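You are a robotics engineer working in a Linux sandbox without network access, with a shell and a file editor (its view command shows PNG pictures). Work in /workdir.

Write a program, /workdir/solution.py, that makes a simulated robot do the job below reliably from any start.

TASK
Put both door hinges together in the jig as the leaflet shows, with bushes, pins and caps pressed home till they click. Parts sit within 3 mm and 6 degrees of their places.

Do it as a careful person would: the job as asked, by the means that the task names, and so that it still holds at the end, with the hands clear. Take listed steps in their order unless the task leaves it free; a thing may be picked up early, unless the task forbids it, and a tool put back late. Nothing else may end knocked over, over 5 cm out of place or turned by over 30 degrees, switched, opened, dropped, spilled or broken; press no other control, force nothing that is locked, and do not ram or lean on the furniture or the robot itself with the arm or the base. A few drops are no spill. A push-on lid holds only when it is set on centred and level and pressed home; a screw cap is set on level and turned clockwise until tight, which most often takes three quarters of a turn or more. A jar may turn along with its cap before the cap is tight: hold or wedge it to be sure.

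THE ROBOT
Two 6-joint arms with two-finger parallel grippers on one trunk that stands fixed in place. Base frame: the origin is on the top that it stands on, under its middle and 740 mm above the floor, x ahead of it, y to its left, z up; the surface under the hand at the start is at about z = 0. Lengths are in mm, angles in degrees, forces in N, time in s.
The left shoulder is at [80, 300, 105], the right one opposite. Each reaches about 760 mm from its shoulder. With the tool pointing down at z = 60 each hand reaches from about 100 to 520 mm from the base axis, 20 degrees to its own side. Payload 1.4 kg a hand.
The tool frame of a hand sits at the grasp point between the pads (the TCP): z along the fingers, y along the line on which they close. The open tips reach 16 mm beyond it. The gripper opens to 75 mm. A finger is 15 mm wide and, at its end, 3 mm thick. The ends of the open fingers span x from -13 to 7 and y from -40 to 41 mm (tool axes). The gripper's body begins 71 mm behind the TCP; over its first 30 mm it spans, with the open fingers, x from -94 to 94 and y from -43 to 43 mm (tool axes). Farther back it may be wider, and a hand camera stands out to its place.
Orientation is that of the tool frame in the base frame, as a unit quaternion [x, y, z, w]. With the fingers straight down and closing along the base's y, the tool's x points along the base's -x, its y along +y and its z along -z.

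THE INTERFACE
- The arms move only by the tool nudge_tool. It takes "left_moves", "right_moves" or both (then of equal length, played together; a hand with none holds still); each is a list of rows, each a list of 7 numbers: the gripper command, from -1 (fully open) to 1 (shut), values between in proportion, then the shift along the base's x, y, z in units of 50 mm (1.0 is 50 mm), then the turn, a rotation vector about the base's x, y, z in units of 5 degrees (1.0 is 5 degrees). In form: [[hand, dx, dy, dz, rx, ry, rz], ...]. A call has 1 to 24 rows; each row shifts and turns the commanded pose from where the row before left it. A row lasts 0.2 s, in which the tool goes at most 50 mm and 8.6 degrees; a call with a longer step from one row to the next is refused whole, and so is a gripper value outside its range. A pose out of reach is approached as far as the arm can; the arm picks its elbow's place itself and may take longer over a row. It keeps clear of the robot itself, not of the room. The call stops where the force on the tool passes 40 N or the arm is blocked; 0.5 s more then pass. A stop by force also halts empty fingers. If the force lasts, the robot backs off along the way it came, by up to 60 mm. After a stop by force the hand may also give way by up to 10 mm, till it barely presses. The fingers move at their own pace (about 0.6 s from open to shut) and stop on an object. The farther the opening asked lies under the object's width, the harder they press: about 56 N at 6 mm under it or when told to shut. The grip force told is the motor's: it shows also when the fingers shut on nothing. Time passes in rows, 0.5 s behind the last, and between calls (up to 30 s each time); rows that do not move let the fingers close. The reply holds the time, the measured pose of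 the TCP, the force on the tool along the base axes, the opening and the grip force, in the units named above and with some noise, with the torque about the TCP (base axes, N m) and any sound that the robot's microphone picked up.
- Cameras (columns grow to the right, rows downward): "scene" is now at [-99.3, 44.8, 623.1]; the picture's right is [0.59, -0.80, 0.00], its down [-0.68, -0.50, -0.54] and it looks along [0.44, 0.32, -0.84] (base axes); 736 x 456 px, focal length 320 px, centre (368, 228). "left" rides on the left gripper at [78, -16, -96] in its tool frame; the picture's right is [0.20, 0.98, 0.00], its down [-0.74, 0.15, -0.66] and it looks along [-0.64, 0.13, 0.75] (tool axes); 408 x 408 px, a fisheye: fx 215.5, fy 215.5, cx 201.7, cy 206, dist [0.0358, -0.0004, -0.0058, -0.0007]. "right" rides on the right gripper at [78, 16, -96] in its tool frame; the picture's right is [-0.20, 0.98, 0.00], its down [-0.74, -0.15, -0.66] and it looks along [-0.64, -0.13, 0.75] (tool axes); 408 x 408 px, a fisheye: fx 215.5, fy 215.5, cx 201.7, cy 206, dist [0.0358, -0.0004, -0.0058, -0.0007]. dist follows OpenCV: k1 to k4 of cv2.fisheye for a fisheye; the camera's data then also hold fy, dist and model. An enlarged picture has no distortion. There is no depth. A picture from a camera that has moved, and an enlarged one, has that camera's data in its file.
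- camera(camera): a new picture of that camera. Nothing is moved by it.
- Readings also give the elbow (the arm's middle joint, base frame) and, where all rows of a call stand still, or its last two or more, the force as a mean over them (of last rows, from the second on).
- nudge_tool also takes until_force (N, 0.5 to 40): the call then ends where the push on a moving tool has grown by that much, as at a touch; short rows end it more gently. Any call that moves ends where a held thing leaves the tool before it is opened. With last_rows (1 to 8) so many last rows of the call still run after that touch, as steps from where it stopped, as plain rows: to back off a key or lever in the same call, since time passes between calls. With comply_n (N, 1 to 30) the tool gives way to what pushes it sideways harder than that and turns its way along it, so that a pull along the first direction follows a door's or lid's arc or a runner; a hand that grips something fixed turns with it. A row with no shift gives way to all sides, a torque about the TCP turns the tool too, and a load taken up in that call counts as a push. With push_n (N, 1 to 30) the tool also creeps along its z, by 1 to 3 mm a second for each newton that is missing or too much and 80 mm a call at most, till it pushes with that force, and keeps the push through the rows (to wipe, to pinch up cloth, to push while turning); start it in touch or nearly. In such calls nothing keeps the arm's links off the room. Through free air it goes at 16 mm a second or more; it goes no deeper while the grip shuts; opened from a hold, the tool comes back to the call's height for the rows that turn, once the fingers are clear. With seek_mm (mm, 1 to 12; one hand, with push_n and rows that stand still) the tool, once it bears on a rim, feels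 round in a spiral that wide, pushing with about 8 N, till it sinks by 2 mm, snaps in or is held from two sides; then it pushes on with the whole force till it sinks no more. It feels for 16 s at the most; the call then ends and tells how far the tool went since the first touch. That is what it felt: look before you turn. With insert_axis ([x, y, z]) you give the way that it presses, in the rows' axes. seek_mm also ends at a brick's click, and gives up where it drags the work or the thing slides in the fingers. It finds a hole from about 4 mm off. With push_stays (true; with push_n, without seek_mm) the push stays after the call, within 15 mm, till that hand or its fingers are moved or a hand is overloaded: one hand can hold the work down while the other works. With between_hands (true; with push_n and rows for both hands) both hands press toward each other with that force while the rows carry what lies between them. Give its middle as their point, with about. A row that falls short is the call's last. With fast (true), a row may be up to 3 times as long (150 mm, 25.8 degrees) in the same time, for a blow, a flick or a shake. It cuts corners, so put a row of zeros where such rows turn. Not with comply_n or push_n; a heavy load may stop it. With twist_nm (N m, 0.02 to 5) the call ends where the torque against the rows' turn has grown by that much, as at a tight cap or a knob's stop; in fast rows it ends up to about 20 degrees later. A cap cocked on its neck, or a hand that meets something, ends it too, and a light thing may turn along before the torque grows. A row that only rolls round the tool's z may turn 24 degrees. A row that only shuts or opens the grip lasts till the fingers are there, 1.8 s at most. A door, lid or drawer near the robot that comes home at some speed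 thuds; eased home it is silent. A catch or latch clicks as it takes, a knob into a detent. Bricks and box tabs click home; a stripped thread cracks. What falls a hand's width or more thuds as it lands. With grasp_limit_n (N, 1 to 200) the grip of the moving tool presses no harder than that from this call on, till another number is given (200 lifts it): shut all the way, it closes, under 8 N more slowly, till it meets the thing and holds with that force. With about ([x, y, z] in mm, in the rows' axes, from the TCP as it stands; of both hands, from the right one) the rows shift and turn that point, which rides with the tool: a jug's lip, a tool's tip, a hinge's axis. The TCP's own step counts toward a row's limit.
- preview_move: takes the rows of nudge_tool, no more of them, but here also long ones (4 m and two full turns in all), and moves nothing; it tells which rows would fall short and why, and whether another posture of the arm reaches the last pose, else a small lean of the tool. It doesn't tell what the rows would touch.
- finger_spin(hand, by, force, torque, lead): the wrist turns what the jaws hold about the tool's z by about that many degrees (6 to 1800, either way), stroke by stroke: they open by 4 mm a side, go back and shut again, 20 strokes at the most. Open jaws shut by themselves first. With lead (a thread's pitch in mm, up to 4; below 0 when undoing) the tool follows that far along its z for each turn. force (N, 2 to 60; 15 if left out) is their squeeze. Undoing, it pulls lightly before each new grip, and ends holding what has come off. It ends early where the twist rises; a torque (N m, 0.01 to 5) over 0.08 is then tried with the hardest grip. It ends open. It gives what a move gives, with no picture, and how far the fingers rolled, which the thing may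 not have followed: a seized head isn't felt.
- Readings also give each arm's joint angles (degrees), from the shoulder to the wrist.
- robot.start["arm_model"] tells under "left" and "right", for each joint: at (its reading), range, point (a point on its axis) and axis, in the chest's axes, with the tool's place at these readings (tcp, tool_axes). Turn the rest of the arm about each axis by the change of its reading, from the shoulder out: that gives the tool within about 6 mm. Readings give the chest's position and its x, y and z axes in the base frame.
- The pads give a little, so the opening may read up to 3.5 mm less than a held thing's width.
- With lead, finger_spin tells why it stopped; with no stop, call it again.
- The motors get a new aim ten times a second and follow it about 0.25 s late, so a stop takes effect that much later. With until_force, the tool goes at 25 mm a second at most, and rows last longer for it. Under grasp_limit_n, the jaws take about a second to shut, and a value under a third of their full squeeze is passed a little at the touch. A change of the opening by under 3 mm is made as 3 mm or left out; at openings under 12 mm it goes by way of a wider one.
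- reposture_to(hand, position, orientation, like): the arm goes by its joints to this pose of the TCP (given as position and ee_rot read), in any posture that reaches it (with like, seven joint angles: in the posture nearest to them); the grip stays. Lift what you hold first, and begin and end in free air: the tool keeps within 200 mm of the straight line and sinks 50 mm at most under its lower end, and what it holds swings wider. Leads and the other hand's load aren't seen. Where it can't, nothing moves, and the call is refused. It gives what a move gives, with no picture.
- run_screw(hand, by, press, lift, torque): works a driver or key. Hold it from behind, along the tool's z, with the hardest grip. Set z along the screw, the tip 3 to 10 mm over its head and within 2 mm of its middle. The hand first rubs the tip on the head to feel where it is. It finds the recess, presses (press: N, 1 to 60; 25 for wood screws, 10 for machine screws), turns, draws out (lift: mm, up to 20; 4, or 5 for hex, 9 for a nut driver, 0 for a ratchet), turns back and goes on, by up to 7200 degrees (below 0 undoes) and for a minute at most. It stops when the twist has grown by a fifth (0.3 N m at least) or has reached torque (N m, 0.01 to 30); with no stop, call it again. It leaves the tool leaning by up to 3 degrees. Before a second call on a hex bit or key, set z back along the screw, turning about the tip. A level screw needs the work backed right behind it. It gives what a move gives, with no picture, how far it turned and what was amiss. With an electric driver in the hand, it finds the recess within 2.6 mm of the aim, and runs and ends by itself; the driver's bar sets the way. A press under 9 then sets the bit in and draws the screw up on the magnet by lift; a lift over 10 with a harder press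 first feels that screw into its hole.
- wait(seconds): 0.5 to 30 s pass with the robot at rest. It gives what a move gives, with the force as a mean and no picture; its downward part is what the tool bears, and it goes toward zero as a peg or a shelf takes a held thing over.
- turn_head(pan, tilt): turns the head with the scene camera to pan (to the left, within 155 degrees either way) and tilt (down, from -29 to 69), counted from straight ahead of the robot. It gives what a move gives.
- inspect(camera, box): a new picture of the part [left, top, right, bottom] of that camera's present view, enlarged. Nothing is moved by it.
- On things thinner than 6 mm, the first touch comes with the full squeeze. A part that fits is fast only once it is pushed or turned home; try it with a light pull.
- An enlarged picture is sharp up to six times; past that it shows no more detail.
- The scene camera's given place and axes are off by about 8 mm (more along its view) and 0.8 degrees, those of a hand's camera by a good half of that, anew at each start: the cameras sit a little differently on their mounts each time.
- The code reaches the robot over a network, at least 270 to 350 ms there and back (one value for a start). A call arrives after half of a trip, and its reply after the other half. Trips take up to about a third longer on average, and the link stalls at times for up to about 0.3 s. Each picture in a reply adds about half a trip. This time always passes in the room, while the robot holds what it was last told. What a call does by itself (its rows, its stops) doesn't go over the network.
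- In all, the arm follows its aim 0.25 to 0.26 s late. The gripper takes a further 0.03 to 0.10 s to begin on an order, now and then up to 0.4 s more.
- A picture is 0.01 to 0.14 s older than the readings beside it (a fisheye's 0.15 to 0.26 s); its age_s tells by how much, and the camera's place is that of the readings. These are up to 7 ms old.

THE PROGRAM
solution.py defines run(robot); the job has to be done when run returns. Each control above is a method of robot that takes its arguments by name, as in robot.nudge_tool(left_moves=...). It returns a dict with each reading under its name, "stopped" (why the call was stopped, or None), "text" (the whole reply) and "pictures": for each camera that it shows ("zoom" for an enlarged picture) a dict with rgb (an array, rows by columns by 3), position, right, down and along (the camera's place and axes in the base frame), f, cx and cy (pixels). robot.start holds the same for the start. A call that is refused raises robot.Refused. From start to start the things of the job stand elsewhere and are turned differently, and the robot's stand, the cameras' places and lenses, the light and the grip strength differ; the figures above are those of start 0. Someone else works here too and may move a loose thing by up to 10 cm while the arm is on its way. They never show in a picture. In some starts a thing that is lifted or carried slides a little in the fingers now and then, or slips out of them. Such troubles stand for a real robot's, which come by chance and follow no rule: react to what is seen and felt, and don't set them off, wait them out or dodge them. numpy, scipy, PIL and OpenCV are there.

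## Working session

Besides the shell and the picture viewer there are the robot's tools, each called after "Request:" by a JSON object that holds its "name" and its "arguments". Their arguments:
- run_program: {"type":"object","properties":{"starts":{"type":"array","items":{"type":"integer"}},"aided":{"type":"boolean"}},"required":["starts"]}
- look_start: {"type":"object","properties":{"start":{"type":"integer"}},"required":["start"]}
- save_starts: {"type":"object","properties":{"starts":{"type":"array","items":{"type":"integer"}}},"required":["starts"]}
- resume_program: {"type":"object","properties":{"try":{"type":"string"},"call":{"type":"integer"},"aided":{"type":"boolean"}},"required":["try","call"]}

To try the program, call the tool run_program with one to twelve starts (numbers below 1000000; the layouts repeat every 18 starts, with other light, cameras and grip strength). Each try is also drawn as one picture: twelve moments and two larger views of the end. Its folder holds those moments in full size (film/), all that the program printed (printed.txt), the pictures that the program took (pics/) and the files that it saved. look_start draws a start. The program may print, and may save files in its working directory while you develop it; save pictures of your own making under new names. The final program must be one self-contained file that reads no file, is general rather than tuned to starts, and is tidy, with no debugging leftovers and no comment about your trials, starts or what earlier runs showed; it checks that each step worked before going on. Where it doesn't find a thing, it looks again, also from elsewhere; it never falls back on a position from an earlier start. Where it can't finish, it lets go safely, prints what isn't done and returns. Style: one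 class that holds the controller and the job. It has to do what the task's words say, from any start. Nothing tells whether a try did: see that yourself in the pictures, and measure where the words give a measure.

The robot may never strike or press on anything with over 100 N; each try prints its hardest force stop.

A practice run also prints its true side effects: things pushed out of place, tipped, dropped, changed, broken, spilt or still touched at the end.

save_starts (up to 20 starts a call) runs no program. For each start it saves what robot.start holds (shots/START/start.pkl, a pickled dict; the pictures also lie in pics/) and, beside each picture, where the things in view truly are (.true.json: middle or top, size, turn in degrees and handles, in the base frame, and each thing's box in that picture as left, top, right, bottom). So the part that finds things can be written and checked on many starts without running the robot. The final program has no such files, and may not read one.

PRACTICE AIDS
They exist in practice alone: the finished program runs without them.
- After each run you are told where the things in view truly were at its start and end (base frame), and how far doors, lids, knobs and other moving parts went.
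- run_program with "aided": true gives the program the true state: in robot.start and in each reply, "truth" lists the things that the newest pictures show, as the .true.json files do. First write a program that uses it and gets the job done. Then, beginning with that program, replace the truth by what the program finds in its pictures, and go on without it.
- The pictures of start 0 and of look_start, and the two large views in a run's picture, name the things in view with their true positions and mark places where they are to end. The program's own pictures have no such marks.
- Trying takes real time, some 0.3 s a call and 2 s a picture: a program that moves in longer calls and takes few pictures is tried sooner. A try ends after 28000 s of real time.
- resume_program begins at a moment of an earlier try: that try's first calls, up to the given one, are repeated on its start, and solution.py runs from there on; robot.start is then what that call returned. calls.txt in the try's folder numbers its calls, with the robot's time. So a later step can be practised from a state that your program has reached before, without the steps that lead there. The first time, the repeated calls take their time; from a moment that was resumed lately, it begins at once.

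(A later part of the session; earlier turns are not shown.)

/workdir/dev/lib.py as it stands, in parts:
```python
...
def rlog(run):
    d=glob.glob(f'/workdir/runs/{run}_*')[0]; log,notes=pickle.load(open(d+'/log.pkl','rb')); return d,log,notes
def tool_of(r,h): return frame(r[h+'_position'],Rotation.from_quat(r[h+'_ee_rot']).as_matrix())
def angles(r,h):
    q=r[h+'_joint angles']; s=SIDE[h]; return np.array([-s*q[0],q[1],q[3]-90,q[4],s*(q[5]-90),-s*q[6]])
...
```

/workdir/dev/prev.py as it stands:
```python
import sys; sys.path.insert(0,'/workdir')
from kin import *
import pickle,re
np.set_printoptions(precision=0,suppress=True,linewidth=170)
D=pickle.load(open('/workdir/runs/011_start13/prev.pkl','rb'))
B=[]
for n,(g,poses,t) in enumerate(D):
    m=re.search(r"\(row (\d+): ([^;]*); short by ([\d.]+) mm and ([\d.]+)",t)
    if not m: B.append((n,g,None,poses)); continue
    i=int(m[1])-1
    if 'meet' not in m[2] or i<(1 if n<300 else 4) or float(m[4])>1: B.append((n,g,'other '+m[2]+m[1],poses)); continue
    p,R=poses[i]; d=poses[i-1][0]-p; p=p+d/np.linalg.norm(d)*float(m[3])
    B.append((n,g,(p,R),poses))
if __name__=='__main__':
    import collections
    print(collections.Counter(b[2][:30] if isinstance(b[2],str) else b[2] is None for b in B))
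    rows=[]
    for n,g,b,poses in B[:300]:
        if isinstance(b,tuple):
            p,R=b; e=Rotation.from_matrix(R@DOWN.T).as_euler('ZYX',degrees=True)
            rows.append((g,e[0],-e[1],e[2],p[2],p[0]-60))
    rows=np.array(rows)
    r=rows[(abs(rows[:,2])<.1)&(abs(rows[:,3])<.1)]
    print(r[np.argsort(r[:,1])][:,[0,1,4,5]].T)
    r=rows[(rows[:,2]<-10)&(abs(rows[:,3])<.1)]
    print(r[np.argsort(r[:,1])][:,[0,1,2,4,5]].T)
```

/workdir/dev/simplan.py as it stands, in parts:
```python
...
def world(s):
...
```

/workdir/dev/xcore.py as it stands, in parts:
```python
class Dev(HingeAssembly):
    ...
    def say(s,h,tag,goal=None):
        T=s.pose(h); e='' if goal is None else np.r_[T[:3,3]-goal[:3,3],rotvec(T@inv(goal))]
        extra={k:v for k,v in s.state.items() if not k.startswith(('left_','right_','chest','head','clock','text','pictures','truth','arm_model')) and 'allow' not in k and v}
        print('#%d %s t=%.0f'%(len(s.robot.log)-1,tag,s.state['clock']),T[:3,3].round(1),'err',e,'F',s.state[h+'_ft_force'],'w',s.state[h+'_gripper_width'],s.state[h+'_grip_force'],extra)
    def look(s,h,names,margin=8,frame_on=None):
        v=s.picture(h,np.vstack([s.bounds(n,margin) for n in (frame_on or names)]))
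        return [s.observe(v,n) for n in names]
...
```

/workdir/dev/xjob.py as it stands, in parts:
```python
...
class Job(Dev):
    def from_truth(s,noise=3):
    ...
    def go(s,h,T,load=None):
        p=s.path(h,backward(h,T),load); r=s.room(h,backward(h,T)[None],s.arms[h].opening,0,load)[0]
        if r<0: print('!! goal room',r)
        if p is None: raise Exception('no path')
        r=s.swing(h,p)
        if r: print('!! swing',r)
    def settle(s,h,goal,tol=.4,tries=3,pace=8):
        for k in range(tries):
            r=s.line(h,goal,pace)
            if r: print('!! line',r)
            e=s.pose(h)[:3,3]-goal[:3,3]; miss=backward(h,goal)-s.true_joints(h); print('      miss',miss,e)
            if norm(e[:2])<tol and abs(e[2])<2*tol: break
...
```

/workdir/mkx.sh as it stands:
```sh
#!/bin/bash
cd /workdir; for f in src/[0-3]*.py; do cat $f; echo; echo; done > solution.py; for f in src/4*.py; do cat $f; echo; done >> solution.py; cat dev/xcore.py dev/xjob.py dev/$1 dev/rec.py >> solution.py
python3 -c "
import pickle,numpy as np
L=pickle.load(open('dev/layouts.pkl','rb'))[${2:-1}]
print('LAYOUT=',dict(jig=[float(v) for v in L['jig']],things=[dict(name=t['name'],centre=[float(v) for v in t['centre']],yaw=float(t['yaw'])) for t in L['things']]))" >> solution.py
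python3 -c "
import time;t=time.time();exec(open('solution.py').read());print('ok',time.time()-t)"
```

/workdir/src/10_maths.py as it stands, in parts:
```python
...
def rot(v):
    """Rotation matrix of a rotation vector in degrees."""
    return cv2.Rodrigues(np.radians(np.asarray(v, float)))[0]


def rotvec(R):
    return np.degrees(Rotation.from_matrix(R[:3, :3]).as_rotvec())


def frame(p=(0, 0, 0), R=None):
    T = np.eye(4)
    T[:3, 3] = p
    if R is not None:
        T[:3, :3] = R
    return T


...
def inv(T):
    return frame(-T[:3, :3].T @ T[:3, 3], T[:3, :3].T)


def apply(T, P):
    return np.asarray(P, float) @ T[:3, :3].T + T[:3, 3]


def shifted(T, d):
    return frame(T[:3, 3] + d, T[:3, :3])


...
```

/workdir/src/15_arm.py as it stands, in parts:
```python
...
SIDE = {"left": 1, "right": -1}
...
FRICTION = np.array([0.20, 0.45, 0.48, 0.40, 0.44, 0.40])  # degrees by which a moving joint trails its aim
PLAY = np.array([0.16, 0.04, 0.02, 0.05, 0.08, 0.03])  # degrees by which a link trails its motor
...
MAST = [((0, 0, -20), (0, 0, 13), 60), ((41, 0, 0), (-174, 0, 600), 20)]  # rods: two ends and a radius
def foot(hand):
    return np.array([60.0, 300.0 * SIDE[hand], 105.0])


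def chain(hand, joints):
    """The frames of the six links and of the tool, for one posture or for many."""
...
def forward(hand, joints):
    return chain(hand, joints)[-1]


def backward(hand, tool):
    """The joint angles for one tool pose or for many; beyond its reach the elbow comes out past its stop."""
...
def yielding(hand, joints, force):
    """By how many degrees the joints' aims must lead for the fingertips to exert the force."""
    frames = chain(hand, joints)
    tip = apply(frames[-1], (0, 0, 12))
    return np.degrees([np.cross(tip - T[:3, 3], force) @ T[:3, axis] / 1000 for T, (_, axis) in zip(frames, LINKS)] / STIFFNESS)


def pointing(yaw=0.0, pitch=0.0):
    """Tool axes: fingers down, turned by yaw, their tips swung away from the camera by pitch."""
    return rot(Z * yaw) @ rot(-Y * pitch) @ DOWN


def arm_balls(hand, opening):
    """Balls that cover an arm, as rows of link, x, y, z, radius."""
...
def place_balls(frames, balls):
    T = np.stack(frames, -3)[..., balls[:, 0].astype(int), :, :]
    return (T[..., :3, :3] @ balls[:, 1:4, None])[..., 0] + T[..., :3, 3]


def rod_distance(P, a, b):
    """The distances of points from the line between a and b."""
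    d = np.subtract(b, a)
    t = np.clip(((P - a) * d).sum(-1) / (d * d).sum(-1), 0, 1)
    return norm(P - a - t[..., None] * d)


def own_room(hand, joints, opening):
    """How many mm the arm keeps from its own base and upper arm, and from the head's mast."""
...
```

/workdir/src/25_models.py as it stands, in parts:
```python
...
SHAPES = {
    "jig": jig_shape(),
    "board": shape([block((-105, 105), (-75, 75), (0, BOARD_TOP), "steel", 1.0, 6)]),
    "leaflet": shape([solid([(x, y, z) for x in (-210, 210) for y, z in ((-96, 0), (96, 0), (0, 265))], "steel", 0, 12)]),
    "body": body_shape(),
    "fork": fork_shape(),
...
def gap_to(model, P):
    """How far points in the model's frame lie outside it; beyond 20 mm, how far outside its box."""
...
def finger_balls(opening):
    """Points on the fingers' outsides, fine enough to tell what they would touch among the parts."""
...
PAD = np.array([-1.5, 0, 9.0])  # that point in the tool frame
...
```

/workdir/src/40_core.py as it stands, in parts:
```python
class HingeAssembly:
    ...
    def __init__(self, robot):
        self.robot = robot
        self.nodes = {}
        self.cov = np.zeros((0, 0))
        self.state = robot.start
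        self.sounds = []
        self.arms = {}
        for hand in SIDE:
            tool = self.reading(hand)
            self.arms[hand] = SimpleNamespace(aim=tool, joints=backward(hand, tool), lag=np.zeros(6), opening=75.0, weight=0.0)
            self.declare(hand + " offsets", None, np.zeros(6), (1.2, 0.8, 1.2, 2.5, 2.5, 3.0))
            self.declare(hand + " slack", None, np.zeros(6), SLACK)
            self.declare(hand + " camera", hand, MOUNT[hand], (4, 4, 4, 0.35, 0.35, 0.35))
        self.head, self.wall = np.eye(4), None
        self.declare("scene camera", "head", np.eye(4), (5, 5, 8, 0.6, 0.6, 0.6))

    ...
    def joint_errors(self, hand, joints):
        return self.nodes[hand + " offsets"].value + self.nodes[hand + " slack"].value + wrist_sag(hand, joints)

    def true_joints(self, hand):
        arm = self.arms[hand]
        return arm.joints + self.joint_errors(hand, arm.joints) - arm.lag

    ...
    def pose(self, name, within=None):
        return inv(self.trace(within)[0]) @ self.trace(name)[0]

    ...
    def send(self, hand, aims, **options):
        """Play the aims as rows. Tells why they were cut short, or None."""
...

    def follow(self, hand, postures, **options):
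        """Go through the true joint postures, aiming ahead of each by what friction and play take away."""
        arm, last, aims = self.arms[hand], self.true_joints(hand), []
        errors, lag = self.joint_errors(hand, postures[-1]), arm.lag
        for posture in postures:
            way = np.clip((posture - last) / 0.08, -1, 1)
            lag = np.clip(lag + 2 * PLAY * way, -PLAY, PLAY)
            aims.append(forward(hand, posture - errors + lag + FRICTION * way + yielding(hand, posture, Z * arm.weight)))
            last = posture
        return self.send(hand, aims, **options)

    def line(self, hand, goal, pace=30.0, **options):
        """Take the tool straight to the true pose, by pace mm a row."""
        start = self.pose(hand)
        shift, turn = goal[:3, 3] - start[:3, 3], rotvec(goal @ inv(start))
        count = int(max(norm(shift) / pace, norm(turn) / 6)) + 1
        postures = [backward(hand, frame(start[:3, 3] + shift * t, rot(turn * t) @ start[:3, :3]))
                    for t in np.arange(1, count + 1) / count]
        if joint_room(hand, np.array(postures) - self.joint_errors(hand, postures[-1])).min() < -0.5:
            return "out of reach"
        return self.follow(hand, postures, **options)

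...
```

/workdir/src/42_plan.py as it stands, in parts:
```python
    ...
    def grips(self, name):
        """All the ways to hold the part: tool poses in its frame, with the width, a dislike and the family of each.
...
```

View /workdir/runs/017_start1/film.png

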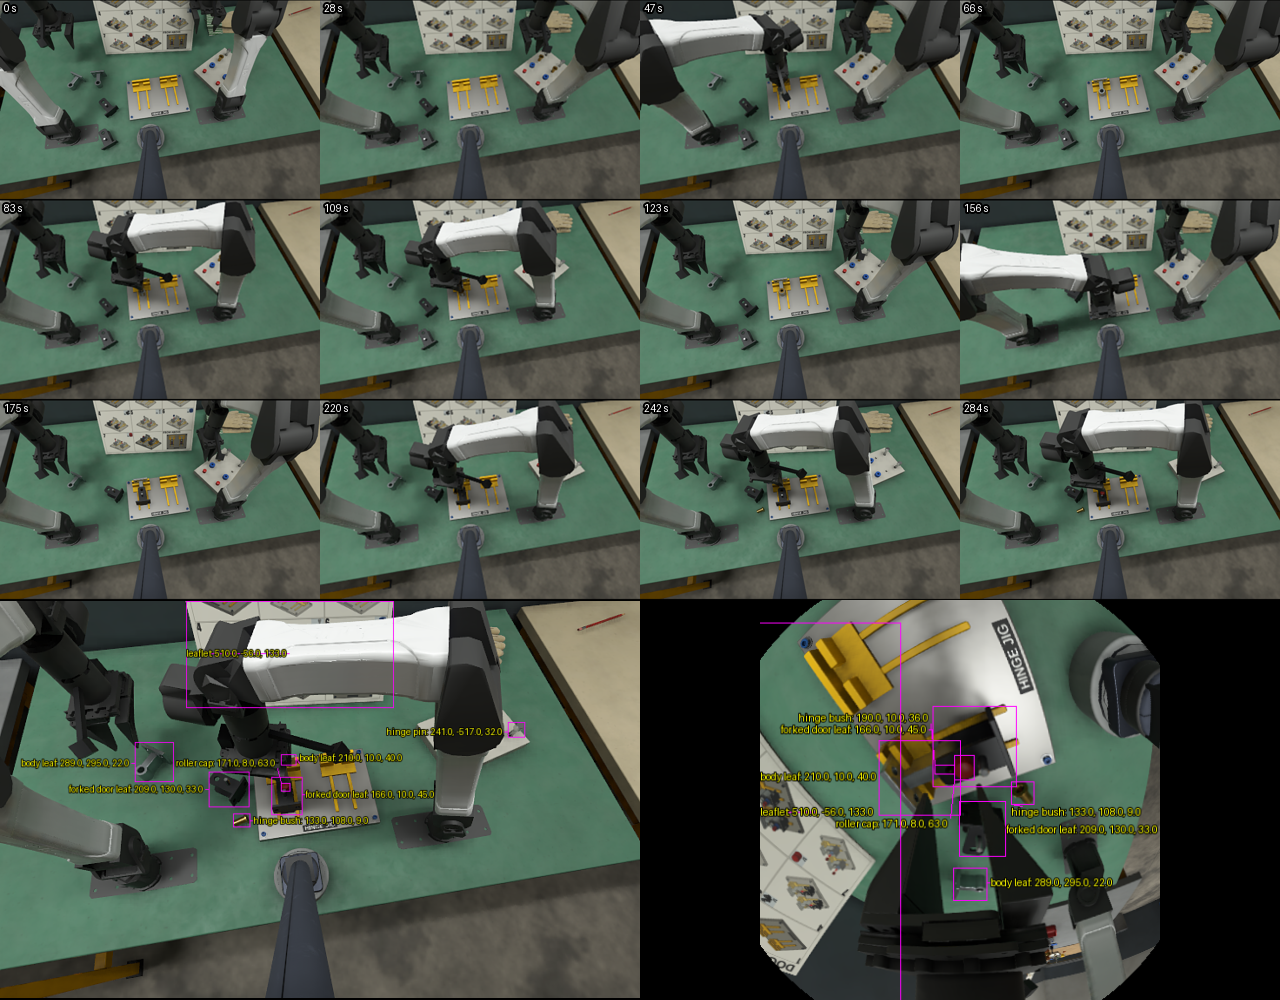

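```bash
cd /workdir/dev; cat > t.py <<'EOF'
from simplan import *
d,log,notes=rlog('017')
r=log[88][2]; print({k:v for k,v in r.items() if 'reach' in k}); T=tool_of(r,'left'); q=backward('left',T); print(q,own_room('left',q,44))
fr=chain('left',q); b=arm_balls('left',44); P=place_balls(fr,b)
for a,c,rr in MAST: g=rod_distance(P,a,c)-rr-b[:,4]; print('mast',g.min(),b[g.argmin()])
for link, a, c, rr in ((0, (0, 0, -105), (0, 0, -35), 39), (0, (25, -10, 5), (25, 10, 5), 41.5),(1, (-17, 0, 0), (-17, 0, 264), 55.5)):
    g=(rod_distance(P,apply(fr[link],a),apply(fr[link],c))-rr-b[:,4])[b[:,0]==6]; print(link,g.min(),b[g.argmin()])
w=world(1); g=w.grips('body 0')
for G,wd in zip(g.pose,g.width):
    if wd==16: print(apply(G,PAD),np.degrees(np.arcsin(-G[2,0])).round(),G[:3,0].round(2),gap_to(SHAPES['body'],apply(G,finger_balls(21)[:,1:4])).min().round(1))
EOF
python3 t.py; cat prevfit2.py | head -40
```

```text
{'left hand out of reach, approached as far as the arm can': "row 1 (row 1: the arm would meet the robot's body; short by 5.0 mm and 1.0 degrees)"}
[-112.61  -22.12   47.45   66.68   -2.71   41.54] 24.738252770182143
mast 76.7975336086293 [  6. -79.  37. -73.  21.]
mast 54.30342924753968 [ 4.  0.  0. 40. 38.]
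0 61.579799356416075 [  6.   6. -29. -29.   5.]
0 24.738252770182143 [  6.   1. -35. -65.  15.]
1 29.539941759001366 [   6.    86.   -19.5 -112.    15. ]
[ 0. 29. 23.] -10.0 [-0.    0.98  0.17] 1.9
[ 0. 29. 23.] -5.0 [-0.    1.    0.09] 2.2
[ 0. 29. 23.] -0.0 [-0.  1.  0.] 2.5
[ 0. 29. 23.] 5.0 [-0.    1.   -0.09] 2.5
[ 0. 29. 23.] 10.0 [-0.    0.98 -0.17] 2.5
[ 0. 29. 23.] 15.0 [-0.    0.97 -0.26] 2.2
[ 0. 29. 23.] 25.0 [-0.   -0.91 -0.42] 2.5
[ 0. 29. 23.] 30.0 [-0.   -0.87 -0.5 ] 2.5
[ 0. 29. 23.] 35.0 [-0.   -0.82 -0.57] 2.5
[ 0. 29. 23.] 40.0 [-0.   -0.77 -0.64] 2.5
[ 0. 22. 24.] 5.0 [-0.    1.   -0.09] 1.9
[ 0. 22. 24.] 10.0 [-0.   -0.98 -0.17] 2.3
[ 0. 22. 24.] 10.0 [-0.    0.98 -0.17] 2.0
[ 0. 22. 24.] 15.0 [-0.   -0.97 -0.26] 2.5
[ 0. 22. 24.] 15.0 [-0.    0.97 -0.26] 2.1
[ 0. 22. 24.] 20.0 [-0.   -0.94 -0.34] 2.5
[ 0. 22. 24.] 20.0 [-0.    0.94 -0.34] 2.4
[ 0. 22. 24.] 25.0 [-0.   -0.91 -0.42] 2.5
[ 0. 22. 24.] 25.0 [-0.    0.91 -0.42] 2.5
[ 0. 22. 24.] 30.0 [-0.   -0.87 -0.5 ] 2.5
[ 0. 22. 24.] 30.0 [-0.    0.87 -0.5 ] 2.5
[ 0. 22. 24.] 35.0 [-0.    0.82 -0.57] 2.5
[ 0.  35.  26.5] -15.0 [-0.    0.97  0.26] 1.5
[ 0.  35.  26.5] -10.0 [-0.    0.98  0.17] 1.9
[ 0.  35.  26.5] -5.0 [-0.    1.    0.09] 2.4
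[ 0.  35.  26.5] -0.0 [-0.  1.  0.] 2.2
[ 0.  35.  26.5] 40.0 [-0.   -0.77 -0.64] 1.9
from prev import *
from scipy.optimize import least_squares
np.set_printoptions(precision=1,suppress=True,linewidth=170)
data=[(n,g,*b) for n,g,b,_ in B if isinstance(b,tuple)]
P=np.array([d[2] for d in data]);Rs=np.array([d[3] for d in data]);G=np.array([(1-d[1])/2*37.5 for d in data]);N=np.array([d[0] for d in data])
A=np.array([ik('right',p,R) for p,R in zip(P,Rs)])
R1=np.array([rot([0,0,a[0]]) for a in A]); base=np.array([60,-300,105.])
S=base+R1@[20,0,0]; U=np.array([r@rot([0,a[1],0])@[0,0,1] for r,a in zip(R1,A)]); V=np.array([r@rot([0,a[1],0])@[1,0,0] for r,a in zip(R1,A)])
Rw=np.array([r@rot([0,a[1]+a[2]+a[3],0]) for r,a in zip(R1,A)]); W=P-Rs@[44,0,166.3]
def seg(X,a,b):
    d=b-a; t=np.clip(((X-a[:,None])*d[:,None]).sum(2)/(d*d).sum(1)[:,None],0,1); return np.linalg.norm(X-a[:,None]-t[...,None]*d[:,None],axis=2)
# x,|y|,z,r, moves with finger
H0=np.array([[0,2,12,6],[0,8,-25,10],[-2,14,-60,12],[-80,14,-66,12],[-35,8,-25,10],[-10,35,-88,14],[-70,35,-88,14],[-44,0,-125,32]],float); mv=np.array([1,1,1,1,1,0,0,0])
x0=np.r_[H0.ravel(), 78,16,-96,16, 30,0,-110,8, 0,0,40,38, -74,0,0,38, -20,0,0,34,  42,70, 44,4,4, 50,-15, 26,0,-160,600, 55,20]
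def dist(x):
    H=x[:32].reshape(-1,4); pts=[];rad=[]
    for h,m in zip(H,mv):
        for s in(-1,1):
            q=np.tile(h[:3]*[1,s,1],(len(P),1)); q[:,1]+=s*m*G; pts.append(P+np.einsum('nij,nj->ni',Rs,q)); rad.append(h[3])
    for h in x[32:40].reshape(-1,4): pts.append(P+Rs@h[:3]); rad.append(h[3])
    for h in x[40:52].reshape(-1,4): pts.append(W+Rw@h[:3]); rad.append(h[3])
    X=np.stack(pts,1); rad=np.array(rad); o=x[52:]; one=np.ones((len(P),1))
    sc=S+R1@[o[3],0,o[4]]
    d=[seg(X,one*[60,-300,0],one*[60,-300,o[1]])-o[0],seg(X,sc-R1@[0,10,0],sc+R1@[0,10,0])-o[2],seg(X,S+V*o[6],S+U*264+V*o[6])-o[5],seg(X,one*[o[8],0,0],one*[o[9],0,o[10]])-o[7],seg(X,one*[0,0,-20],one*[0,0,o[12]-20])-o[11]]
    return np.stack(d,1)-rad
wt=np.full(len(x0),.4); wt[60:63]=3
def res(x): return np.r_[dist(x).reshape(len(P),-1).min(1),(x-x0)*wt]
print(res(x0)[:len(P)].std(),res(x0)[:len(P)].mean())
x=least_squares(res,x0,loss='soft_l1',f_scale=3).x
r=res(x)[:len(P)]; print('base',r[N<300].std(),np.percentile(r[N<300],[0,5,50,95,100]),'mast',r[N>=300].std(),np.percentile(r[N>=300],[0,5,50,95,100]))
print(x[:52].reshape(-1,4),x[52:])
import collections
d=dist(x); print(sorted(collections.Counter(divmod(int(i),d.shape[2]) for i in d.reshape(len(P),-1).argmin(1)).items()))

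k=np.flatnonzero(N>=300); dd=d.reshape(len(P),-1).argmin(1)
for i in k[np.argsort(r[k])][list(range(8))+list(range(-8,0))]: print(P[i],A[i],r[i].round(1),divmod(int(dd[i]),5))
print(len(k))
```

```bash
cd /workdir/dev; cat prev.py; ls ../runs; cat > t.py <<'EOF'
from lib import *
for run in ('016','017'):
  d,log,notes=rlog(run)
  for i in (17,19,20,21,22):
    r=log[i][2]; print(run,i,r['left_position'],angles(r,'left'),r['left_ft_force'],r['left_moment'],len(log[i][1]['left_moves']),np.sum(log[i][1]['left_moves'],0)[1:4]*50)
for i in (85,87,88):
    r=log[i][2]; print(run,i,r['left_position'],angles(r,'left'),r['left_ft_force'],r['left_moment'],np.array(log[i][1]['left_moves'])[:,1:4]*50)
EOF
python3 t.py; grep -l preview_move ../runs/*/calls.txt
```

```text
import sys; sys.path.insert(0,'/workdir')
from kin import *
import pickle,re
np.set_printoptions(precision=0,suppress=True,linewidth=170)
D=pickle.load(open('/workdir/runs/011_start13/prev.pkl','rb'))
B=[]
for n,(g,poses,t) in enumerate(D):
    m=re.search(r"\(row (\d+): ([^;]*); short by ([\d.]+) mm and ([\d.]+)",t)
    if not m: B.append((n,g,None,poses)); continue
    i=int(m[1])-1
    if 'meet' not in m[2] or i<(1 if n<300 else 4) or float(m[4])>1: B.append((n,g,'other '+m[2]+m[1],poses)); continue
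    p,R=poses[i]; d=poses[i-1][0]-p; p=p+d/np.linalg.norm(d)*float(m[3])
    B.append((n,g,(p,R),poses))
if __name__=='__main__':
    import collections
    print(collections.Counter(b[2][:30] if isinstance(b[2],str) else b[2] is None for b in B))
    rows=[]
    for n,g,b,poses in B[:300]:
        if isinstance(b,tuple):
            p,R=b; e=Rotation.from_matrix(R@DOWN.T).as_euler('ZYX',degrees=True)
            rows.append((g,e[0],-e[1],e[2],p[2],p[0]-60))
    rows=np.array(rows)
    r=rows[(abs(rows[:,2])<.1)&(abs(rows[:,3])<.1)]
    print(r[np.argsort(r[:,1])][:,[0,1,4,5]].T)
    r=rows[(rows[:,2]<-10)&(abs(rows[:,3])<.1)]
    print(r[np.argsort(r[:,1])][:,[0,1,2,4,5]].T)
002_start1
003_start1
004_start1
005_start1
006_start1
007_start1
008_start1
009_start1
010_start1
011_start13
012_start1
013_start1
014_start1
015_start1
016_start1
017_start1
016 17 [287.1, 193.3, 45.6] [-22.    0.7  31.5  51.1   1.1 -22.8] [-2.2, 0.7, -0.1] [0.0, 0.03, 0.02] 3 [  3.22  -2.14 -37.  ]
016 19 [288.6, 194.0, 33.3] [-21.8   2.   33.2  48.3   1.3 -22.9] [-0.5, -0.5, 5.4] [0.03, -0.15, 0.0] 4 [  1.74   2.25 -14.47]
016 20 [288.7, 194.1, 33.3] [-21.8   2.   33.1  48.3   1.3 -22.9] [-0.3, 0.3, 4.6] [0.06, -0.2, 0.0] 1 [1.49 1.62 0.54]
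016 21 [288.5, 194.7, 32.8] [-21.9   2.   33.2  48.3   1.6 -22.9] [-0.1, -0.1, 4.6] [-0.14, 0.06, 0.0] 1 [0. 0. 0.]
016 22 [284.3, 195.2, 58.6] [-22.1   0.8  28.4  55.9   1.5 -23. ] [-1.5, 0.1, -5.0] [-0.03, 0.02, -0.03] 4 [ 1.   -3.51 39.83]
017 17 [287.6, 192.9, 44.8] [-22.2   0.9  31.4  50.9   1.5 -23.2] [-0.8, 0.1, 1.4] [0.1, 0.04, 0.04] 3 [  2.52  -4.9  -35.55]
017 19 [289.1, 194.6, 34.6] [-21.9   2.   32.8  48.6   1.5 -22.6] [-0.9, -1.5, 7.4] [0.22, -0.21, 0.04] 3 [  1.58   4.24 -14.02]
017 20 [288.9, 194.1, 34.6] [-21.8   2.   32.8  48.6   1.3 -22.9] [0.5, -1.9, 6.2] [0.16, -0.17, -0.03] 1 [ 0.63 -1.23  0.22]
017 21 [289.0, 194.3, 33.8] [-21.9   2.2  32.8  48.6   1.5 -23. ] [-0.4, 0.3, 6.5] [-0.12, -0.11, -0.01] 1 [0. 0. 0.]
017 22 [288.2, 194.4, 62.9] [-21.9   0.7  27.5  56.2   1.5 -22.9] [0.3, 0.7, -5.0] [-0.07, 0.0, -0.05] 4 [ 4.57 -2.18 45.04]
017 85 [31.5, 174.9, 62.0] [-112.7  -22.3   46.9   67.4   -2.5   41.3] [-1.9, -1.3, 1.6] [0.01, -0.05, 0.01] [[  2.47   2.44 -11.25]
 [  1.93   1.99  -9.95]
 [  1.93   1.99  -9.95]]
017 87 [31.8, 175.0, 61.3] [-112.5  -22.2   47.    67.2   -2.6   41.5] [-0.8, -0.7, 0.8] [-0.01, -0.06, 0.06] [[ 0.42  0.61 -6.1 ]
 [-0.2  -0.05 -4.62]
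 [-0.2  -0.05 -4.62]]
017 88 [31.1, 175.2, 58.8] [-112.5  -22.2   47.5   66.6   -2.7   41.7] [-0.7, 1.6, 0.0] [0.0, -0.08, 0.01] [[-0.78  1.03 -7.58]
 [-0.29 -0.09 -4.39]
 [-0.29 -0.09 -4.39]]
../runs/005_start1/calls.txt
../runs/011_start13/calls.txt
```

```bash
cd /workdir; python3 - <<'EOF'
s=open('src/40_core.py').read()
s=s.replace("lag=np.zeros(6), opening=75.0, weight=0.0)","lag=np.zeros(6), opening=75.0, weight=0.0,\n                                              bias=np.zeros(6), friction=FRICTION.copy(), way=np.zeros(6))")
a=s.index("    def follow("); b=s.index("    def line(")
s=s[:a]+'''    def follow(self, hand, postures, push=None, **options):
        """Go through the true joint postures, aiming ahead of each by what friction, play and the load take away.

        With push, a force, the tool may touch something and is to exert that force at the end."""
        arm, last, aims = self.arms[hand], self.true_joints(hand), []
        errors, lag = self.joint_errors(hand, postures[-1]), arm.lag
        for k, posture in enumerate(postures):
            way = np.clip((posture - last) / 0.08, -1, 1)
            lag = np.clip(lag + 2 * PLAY * way, -PLAY, PLAY)
            force = Z * arm.weight + (0 if push is None else np.multiply(push, (k + 1) / len(postures)))
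            aims.append(forward(hand, posture - errors + lag + arm.bias + arm.friction * way + yielding(hand, posture, force)))
            last = posture
        trouble = self.send(hand, aims, **options)
        if push is None and not trouble:
            miss = np.clip(last - errors + lag - arm.joints, -1, 1) * (np.abs(way) > 0.7)
            turned_round = way * arm.way < -0.5
            arm.friction = np.clip(arm.friction + 0.35 * miss * way * turned_round, 0.5 * FRICTION, 2 * FRICTION)
            arm.bias += miss * np.where(turned_round, 0.45, 0.8)
            arm.way = np.where(np.abs(way) > 0.7, np.sign(way), arm.way)
        return trouble

'''+s[b:]
open('src/40_core.py','w').write(s)
EOF
cat > dev/x3.py <<'EOF'

WATCHDOG=500
def main(robot):
    import pickle
    d=Job(robot); d.from_truth(); rng=np.random.default_rng(0); out=[]
    for h in SIDE:
        d.arms[h].opening=30; s=SIDE[h]
        d.go(h,frame((270,s*300,130),pointing(0)))
    for h in SIDE:
        s=SIDE[h]; f=foot(h)*[1,1,0]
        for az in range(-150,126,15):
            for r in (100,120,140,165):
                a=az*s; keep=d.arms[h].aim
                n=int(abs(a)/25)+1
                aims=[frame(f+rot(Z*t)@(210,0,140),pointing(t)) for t in np.linspace(0,a,n+1)[1:]]+[frame(f+rot(Z*a)@(r,0,z),pointing(a)) for z in (125,100,75,50,30,15)]
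                rows=[]; last=keep
                for T in aims: rows.append([.2,*((T[:3,3]-last[:3,3])/50).tolist(),*(rotvec(T@inv(last))/5).tolist()]); last=T
                if h=='right' and az%30: continue
                try: out.append((h,az,r,aims,robot.preview_move(**{h+'_moves':rows})['text']))
                except robot.Refused as e: print(e)
    pickle.dump(out,open('prev.pkl','wb'))
    for h,p in (('left',(200,60)),('right',(170,-40)),('left',(230,150)),('right',(150,-150))):
      for k in range(3):
        G=frame((p[0]+rng.normal()*8,p[1]+rng.normal()*8,105),pointing(-40*SIDE[h]))
        d.go(h,shifted(G,20*Z)); print(h,p)
        for dz in (0,-4,-7):
            goal=shifted(G,np.r_[rng.normal(size=2)*.7,dz]); d.settle(h,goal,.3,3,4); print()
        d.line(h,shifted(goal,-12*Z),3); print('   down',d.pose(h)[:3,3]-shifted(goal,-12*Z)[:3,3],d.arms[h].bias,d.arms[h].friction)
      d.go(h,frame((270,SIDE[h]*300,130),pointing(0)))
    for h,p,a in (('left',(130,-20),-70),('right',(130,-60),20)):
        d.arms[h].opening=8; G=frame((*p,12+16),pointing(a)); d.go(h,shifted(G,70*Z)); d.look(h,['jig']); d.look(h,[h]); d.line(h,shifted(G,10*Z),10); d.line(h,shifted(G,-4*Z),3,push=(0,0,0)); d.say(h,'touch',G)
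        q=d.true_joints(h); T=d.pose(h)
        for F in ((0,0,-5),(0,0,-10),(0,0,-15),(0,0,-20),(4,0,-20),(-4,0,-20),(0,4,-20),(0,-4,-20),(0,0,-25),(0,0,-15),(0,0,-5)):
            d.follow(h,[q,q],push=F); d.say(h,str(F),T); print('      ',d.true_joints(h)-q,backward(h,d.arms[h].aim)-d.arms[h].joints,d.state[h+'_moment'])
        d.line(h,shifted(G,60*Z),10); d.go(h,frame((270,SIDE[h]*300,130),pointing(0)))
EOF
./mkx.sh x3.py 1
```

```text
ok 0.8197987079620361
```

Request:
{"name": "run_program", "arguments": {"starts": [1]}}

```text
start 1: the program ran to its end; ended at 306 s after 288 calls; force stops 0; side effects: none; picture: runs/018_start1/film.png
truly, at the start (base frame, mm): body leaf middle [286.0, 191.0, 22.0], turned -93.0 degrees; forked door leaf middle [26.0, 162.0, 33.0], turned -68.0 degrees; stop roller middle [210.0, -361.0, 28.0], turned 120.0 degrees; body leaf middle [289.0, 295.0, 22.0], turned -125.0 degrees; forked door leaf middle [152.0, 156.0, 33.0], turned -55.0 degrees; stop roller middle [279.0, -320.0, 28.0], turned 120.0 degrees; hinge bush middle [235.0, -404.0, 36.0], turned 120.0 degrees; hinge pin middle [260.0, -447.0, 32.0], turned 120.0 degrees; roller cap middle [185.0, -317.0, 29.0], turned 120.0 degrees; hinge bush middle [304.0, -364.0, 36.0], turned 120.0 degrees; hinge pin middle [329.0, -407.0, 32.0], turned 120.0 degrees; roller cap middle [254.0, -277.0, 29.0], turned 120.0 degrees; hinge parts board middle [257.0, -362.0, 15.0], turned -60.0 degrees; leaflet middle [510.0, -56.0, 133.0], turned -95.0 degrees; work gloves middle [549.0, -512.0, 13.0], turned -98.0 degrees
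truly, at the end (base frame, mm): body leaf middle [286.0, 191.0, 22.0], turned -93.0 degrees; forked door leaf middle [26.0, 162.0, 33.0], turned -68.0 degrees; stop roller middle [210.0, -361.0, 28.0], turned 120.0 degrees; body leaf middle [289.0, 295.0, 22.0], turned -125.0 degrees; forked door leaf middle [152.0, 156.0, 33.0], turned -55.0 degrees; stop roller middle [279.0, -320.0, 28.0], turned 120.0 degrees; hinge bush middle [235.0, -404.0, 36.0], turned 120.0 degrees; hinge pin middle [260.0, -447.0, 32.0], turned 120.0 degrees; roller cap middle [185.0, -317.0, 29.0], turned 120.0 degrees; hinge bush middle [304.0, -364.0, 36.0], turned 120.0 degrees; hinge pin middle [329.0, -407.0, 32.0], turned 120.0 degrees; roller cap middle [254.0, -277.0, 29.0], turned 120.0 degrees; hinge parts board middle [257.0, -362.0, 15.0], turned -60.0 degrees; leaflet middle [510.0, -56.0, 133.0], turned -95.0 degrees; work gloves middle [549.0, -512.0, 13.0], turned -98.0 degrees
-0.02] F [2.1, 0.6, 14.0] w 8.5 0.2 {}
#276 (0, 0, -5) t=286 [130.  -61.5  37.5] err [ 0.1   0.06  0.66  0.06 -0.03  0.07] F [-0.6, -0.5, 3.1] w 8.3 0.0 {}
       [-0.01 -0.09 -0.07  0.09  0.   -0.07] [ 0.06  0.85  0.71 -0.45 -0.44 -0.08] [0.04, -0.07, -0.01]
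#277 (0, 0, -10) t=287 [130.6 -62.4  36.8] err [ 0.65 -0.8   0.02 -0.12 -0.12  0.04] F [-0.5, 0.5, 7.8] w 8.3 0.0 {}
       [-0.09 -0.05  0.03  0.07 -0.16 -0.13] [-0.    1.62  1.34 -0.55 -1.33  0.04] [-0.03, -0.09, -0.01]
#278 (0, 0, -15) t=289 [130.5 -62.6  36.7] err [ 0.57 -1.03 -0.17 -0.2  -0.26 -0.01] F [-1.5, -0.1, 10.5] w 8.3 0.0 {}
       [-0.01 -0.07  0.09  0.07 -0.32  0.  ] [ 0.2   2.46  2.   -0.76 -1.91 -0.15] [0.0, -0.1, 0.03]
#279 (0, 0, -20) t=290 [130.3 -62.3  36.1] err [ 0.36 -0.72 -0.68 -0.52 -0.13  0.11] F [-0.6, 0.1, 15.4] w 8.3 0.1 {}
       [ 0.08  0.34 -0.2   0.28 -0.33 -0.03] [-0.18  2.85  3.03 -1.31 -2.8  -0.11] [0.1, -0.13, 0.0]
#280 (4, 0, -20) t=291 [131.4 -62.8  36.2] err [ 1.54 -1.2  -0.68 -0.5  -0.27 -0.  ] F [-4.1, 2.8, 15.8] w 8.3 0.0 {}
       [-0.12  0.26 -0.13  0.22 -0.45 -0.12] [-0.68  2.84  2.57 -1.72 -6.42 -0.37] [0.14, -0.13, 0.07]
#281 (-4, 0, -20) t=293 [129.6 -62.7  36.2] err [-0.33 -1.09 -0.64 -0.09  0.15  0.03] F [3.2, 1.9, 18.2] w 8.5 0.3 {}
       [-0.08 -0.04  0.23 -0.05  0.1  -0.11] [ 0.64  3.33  2.99 -0.29  0.37  0.32] [-0.09, -0.24, -0.02]
#282 (0, 4, -20) t=294 [130.4 -62.2  36.1] err [ 0.45 -0.6  -0.74 -0.19 -0.19 -0.33] F [-0.3, -0.8, 15.8] w 8.5 0.6 {}
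       [-0.02  0.03  0.13 -0.06 -0.25  0.31] [ 0.1   3.    1.8  -2.12 -1.4   0.5 ] [0.03, -0.19, -0.02]
#283 (0, -4, -20) t=295 [130.7 -64.1  35.8] err [ 0.76 -2.47 -0.98 -0.34 -0.47 -0.13] F [1.2, 4.3, 18.5] w 8.2 0.1 {}
       [-0.02 -0.26  0.46 -0.08 -0.56  0.11] [-0.16  3.66  3.23  0.56 -4.19 -1.2 ] [-0.04, 0.04, -0.03]
#284 (0, 0, -25) t=296 [130.9 -63.2  35.6] err [ 1.   -1.62 -1.26 -0.17 -0.54 -0.13] F [0.2, 0.7, 22.2] w 8.3 0.0 {}
       [ 0.   -0.22  0.47 -0.31 -0.56  0.14] [-0.03  4.31  3.06 -0.73 -3.58 -0.27] [-0.01, -0.13, -0.02]
#285 (0, 0, -15) t=298 [131.2 -62.8  36. ] err [ 1.26 -1.17 -0.86 -0.14 -0.45 -0.25] F [0.2, 0.3, 13.0] w 8.3 0.1 {}
       [-0.08 -0.15  0.3  -0.21 -0.47  0.17] [-0.05  2.62  1.8  -0.48 -1.88 -0.31] [-0.03, -0.1, 0.02]
#286 (0, 0, -5) t=299 [130.6 -62.2  36.7] err [ 0.7  -0.61 -0.08  0.16 -0.3   0.08] F [0.9, 1.7, 5.2] w 8.3 0.0 {}
       [-0.05 -0.3   0.28 -0.25 -0.21 -0.13] [-0.08  1.14  0.36  0.   -0.38 -0.03] [-0.04, 0.01, 0.03]
real 87 s, cpu 8 s, 289 calls
```

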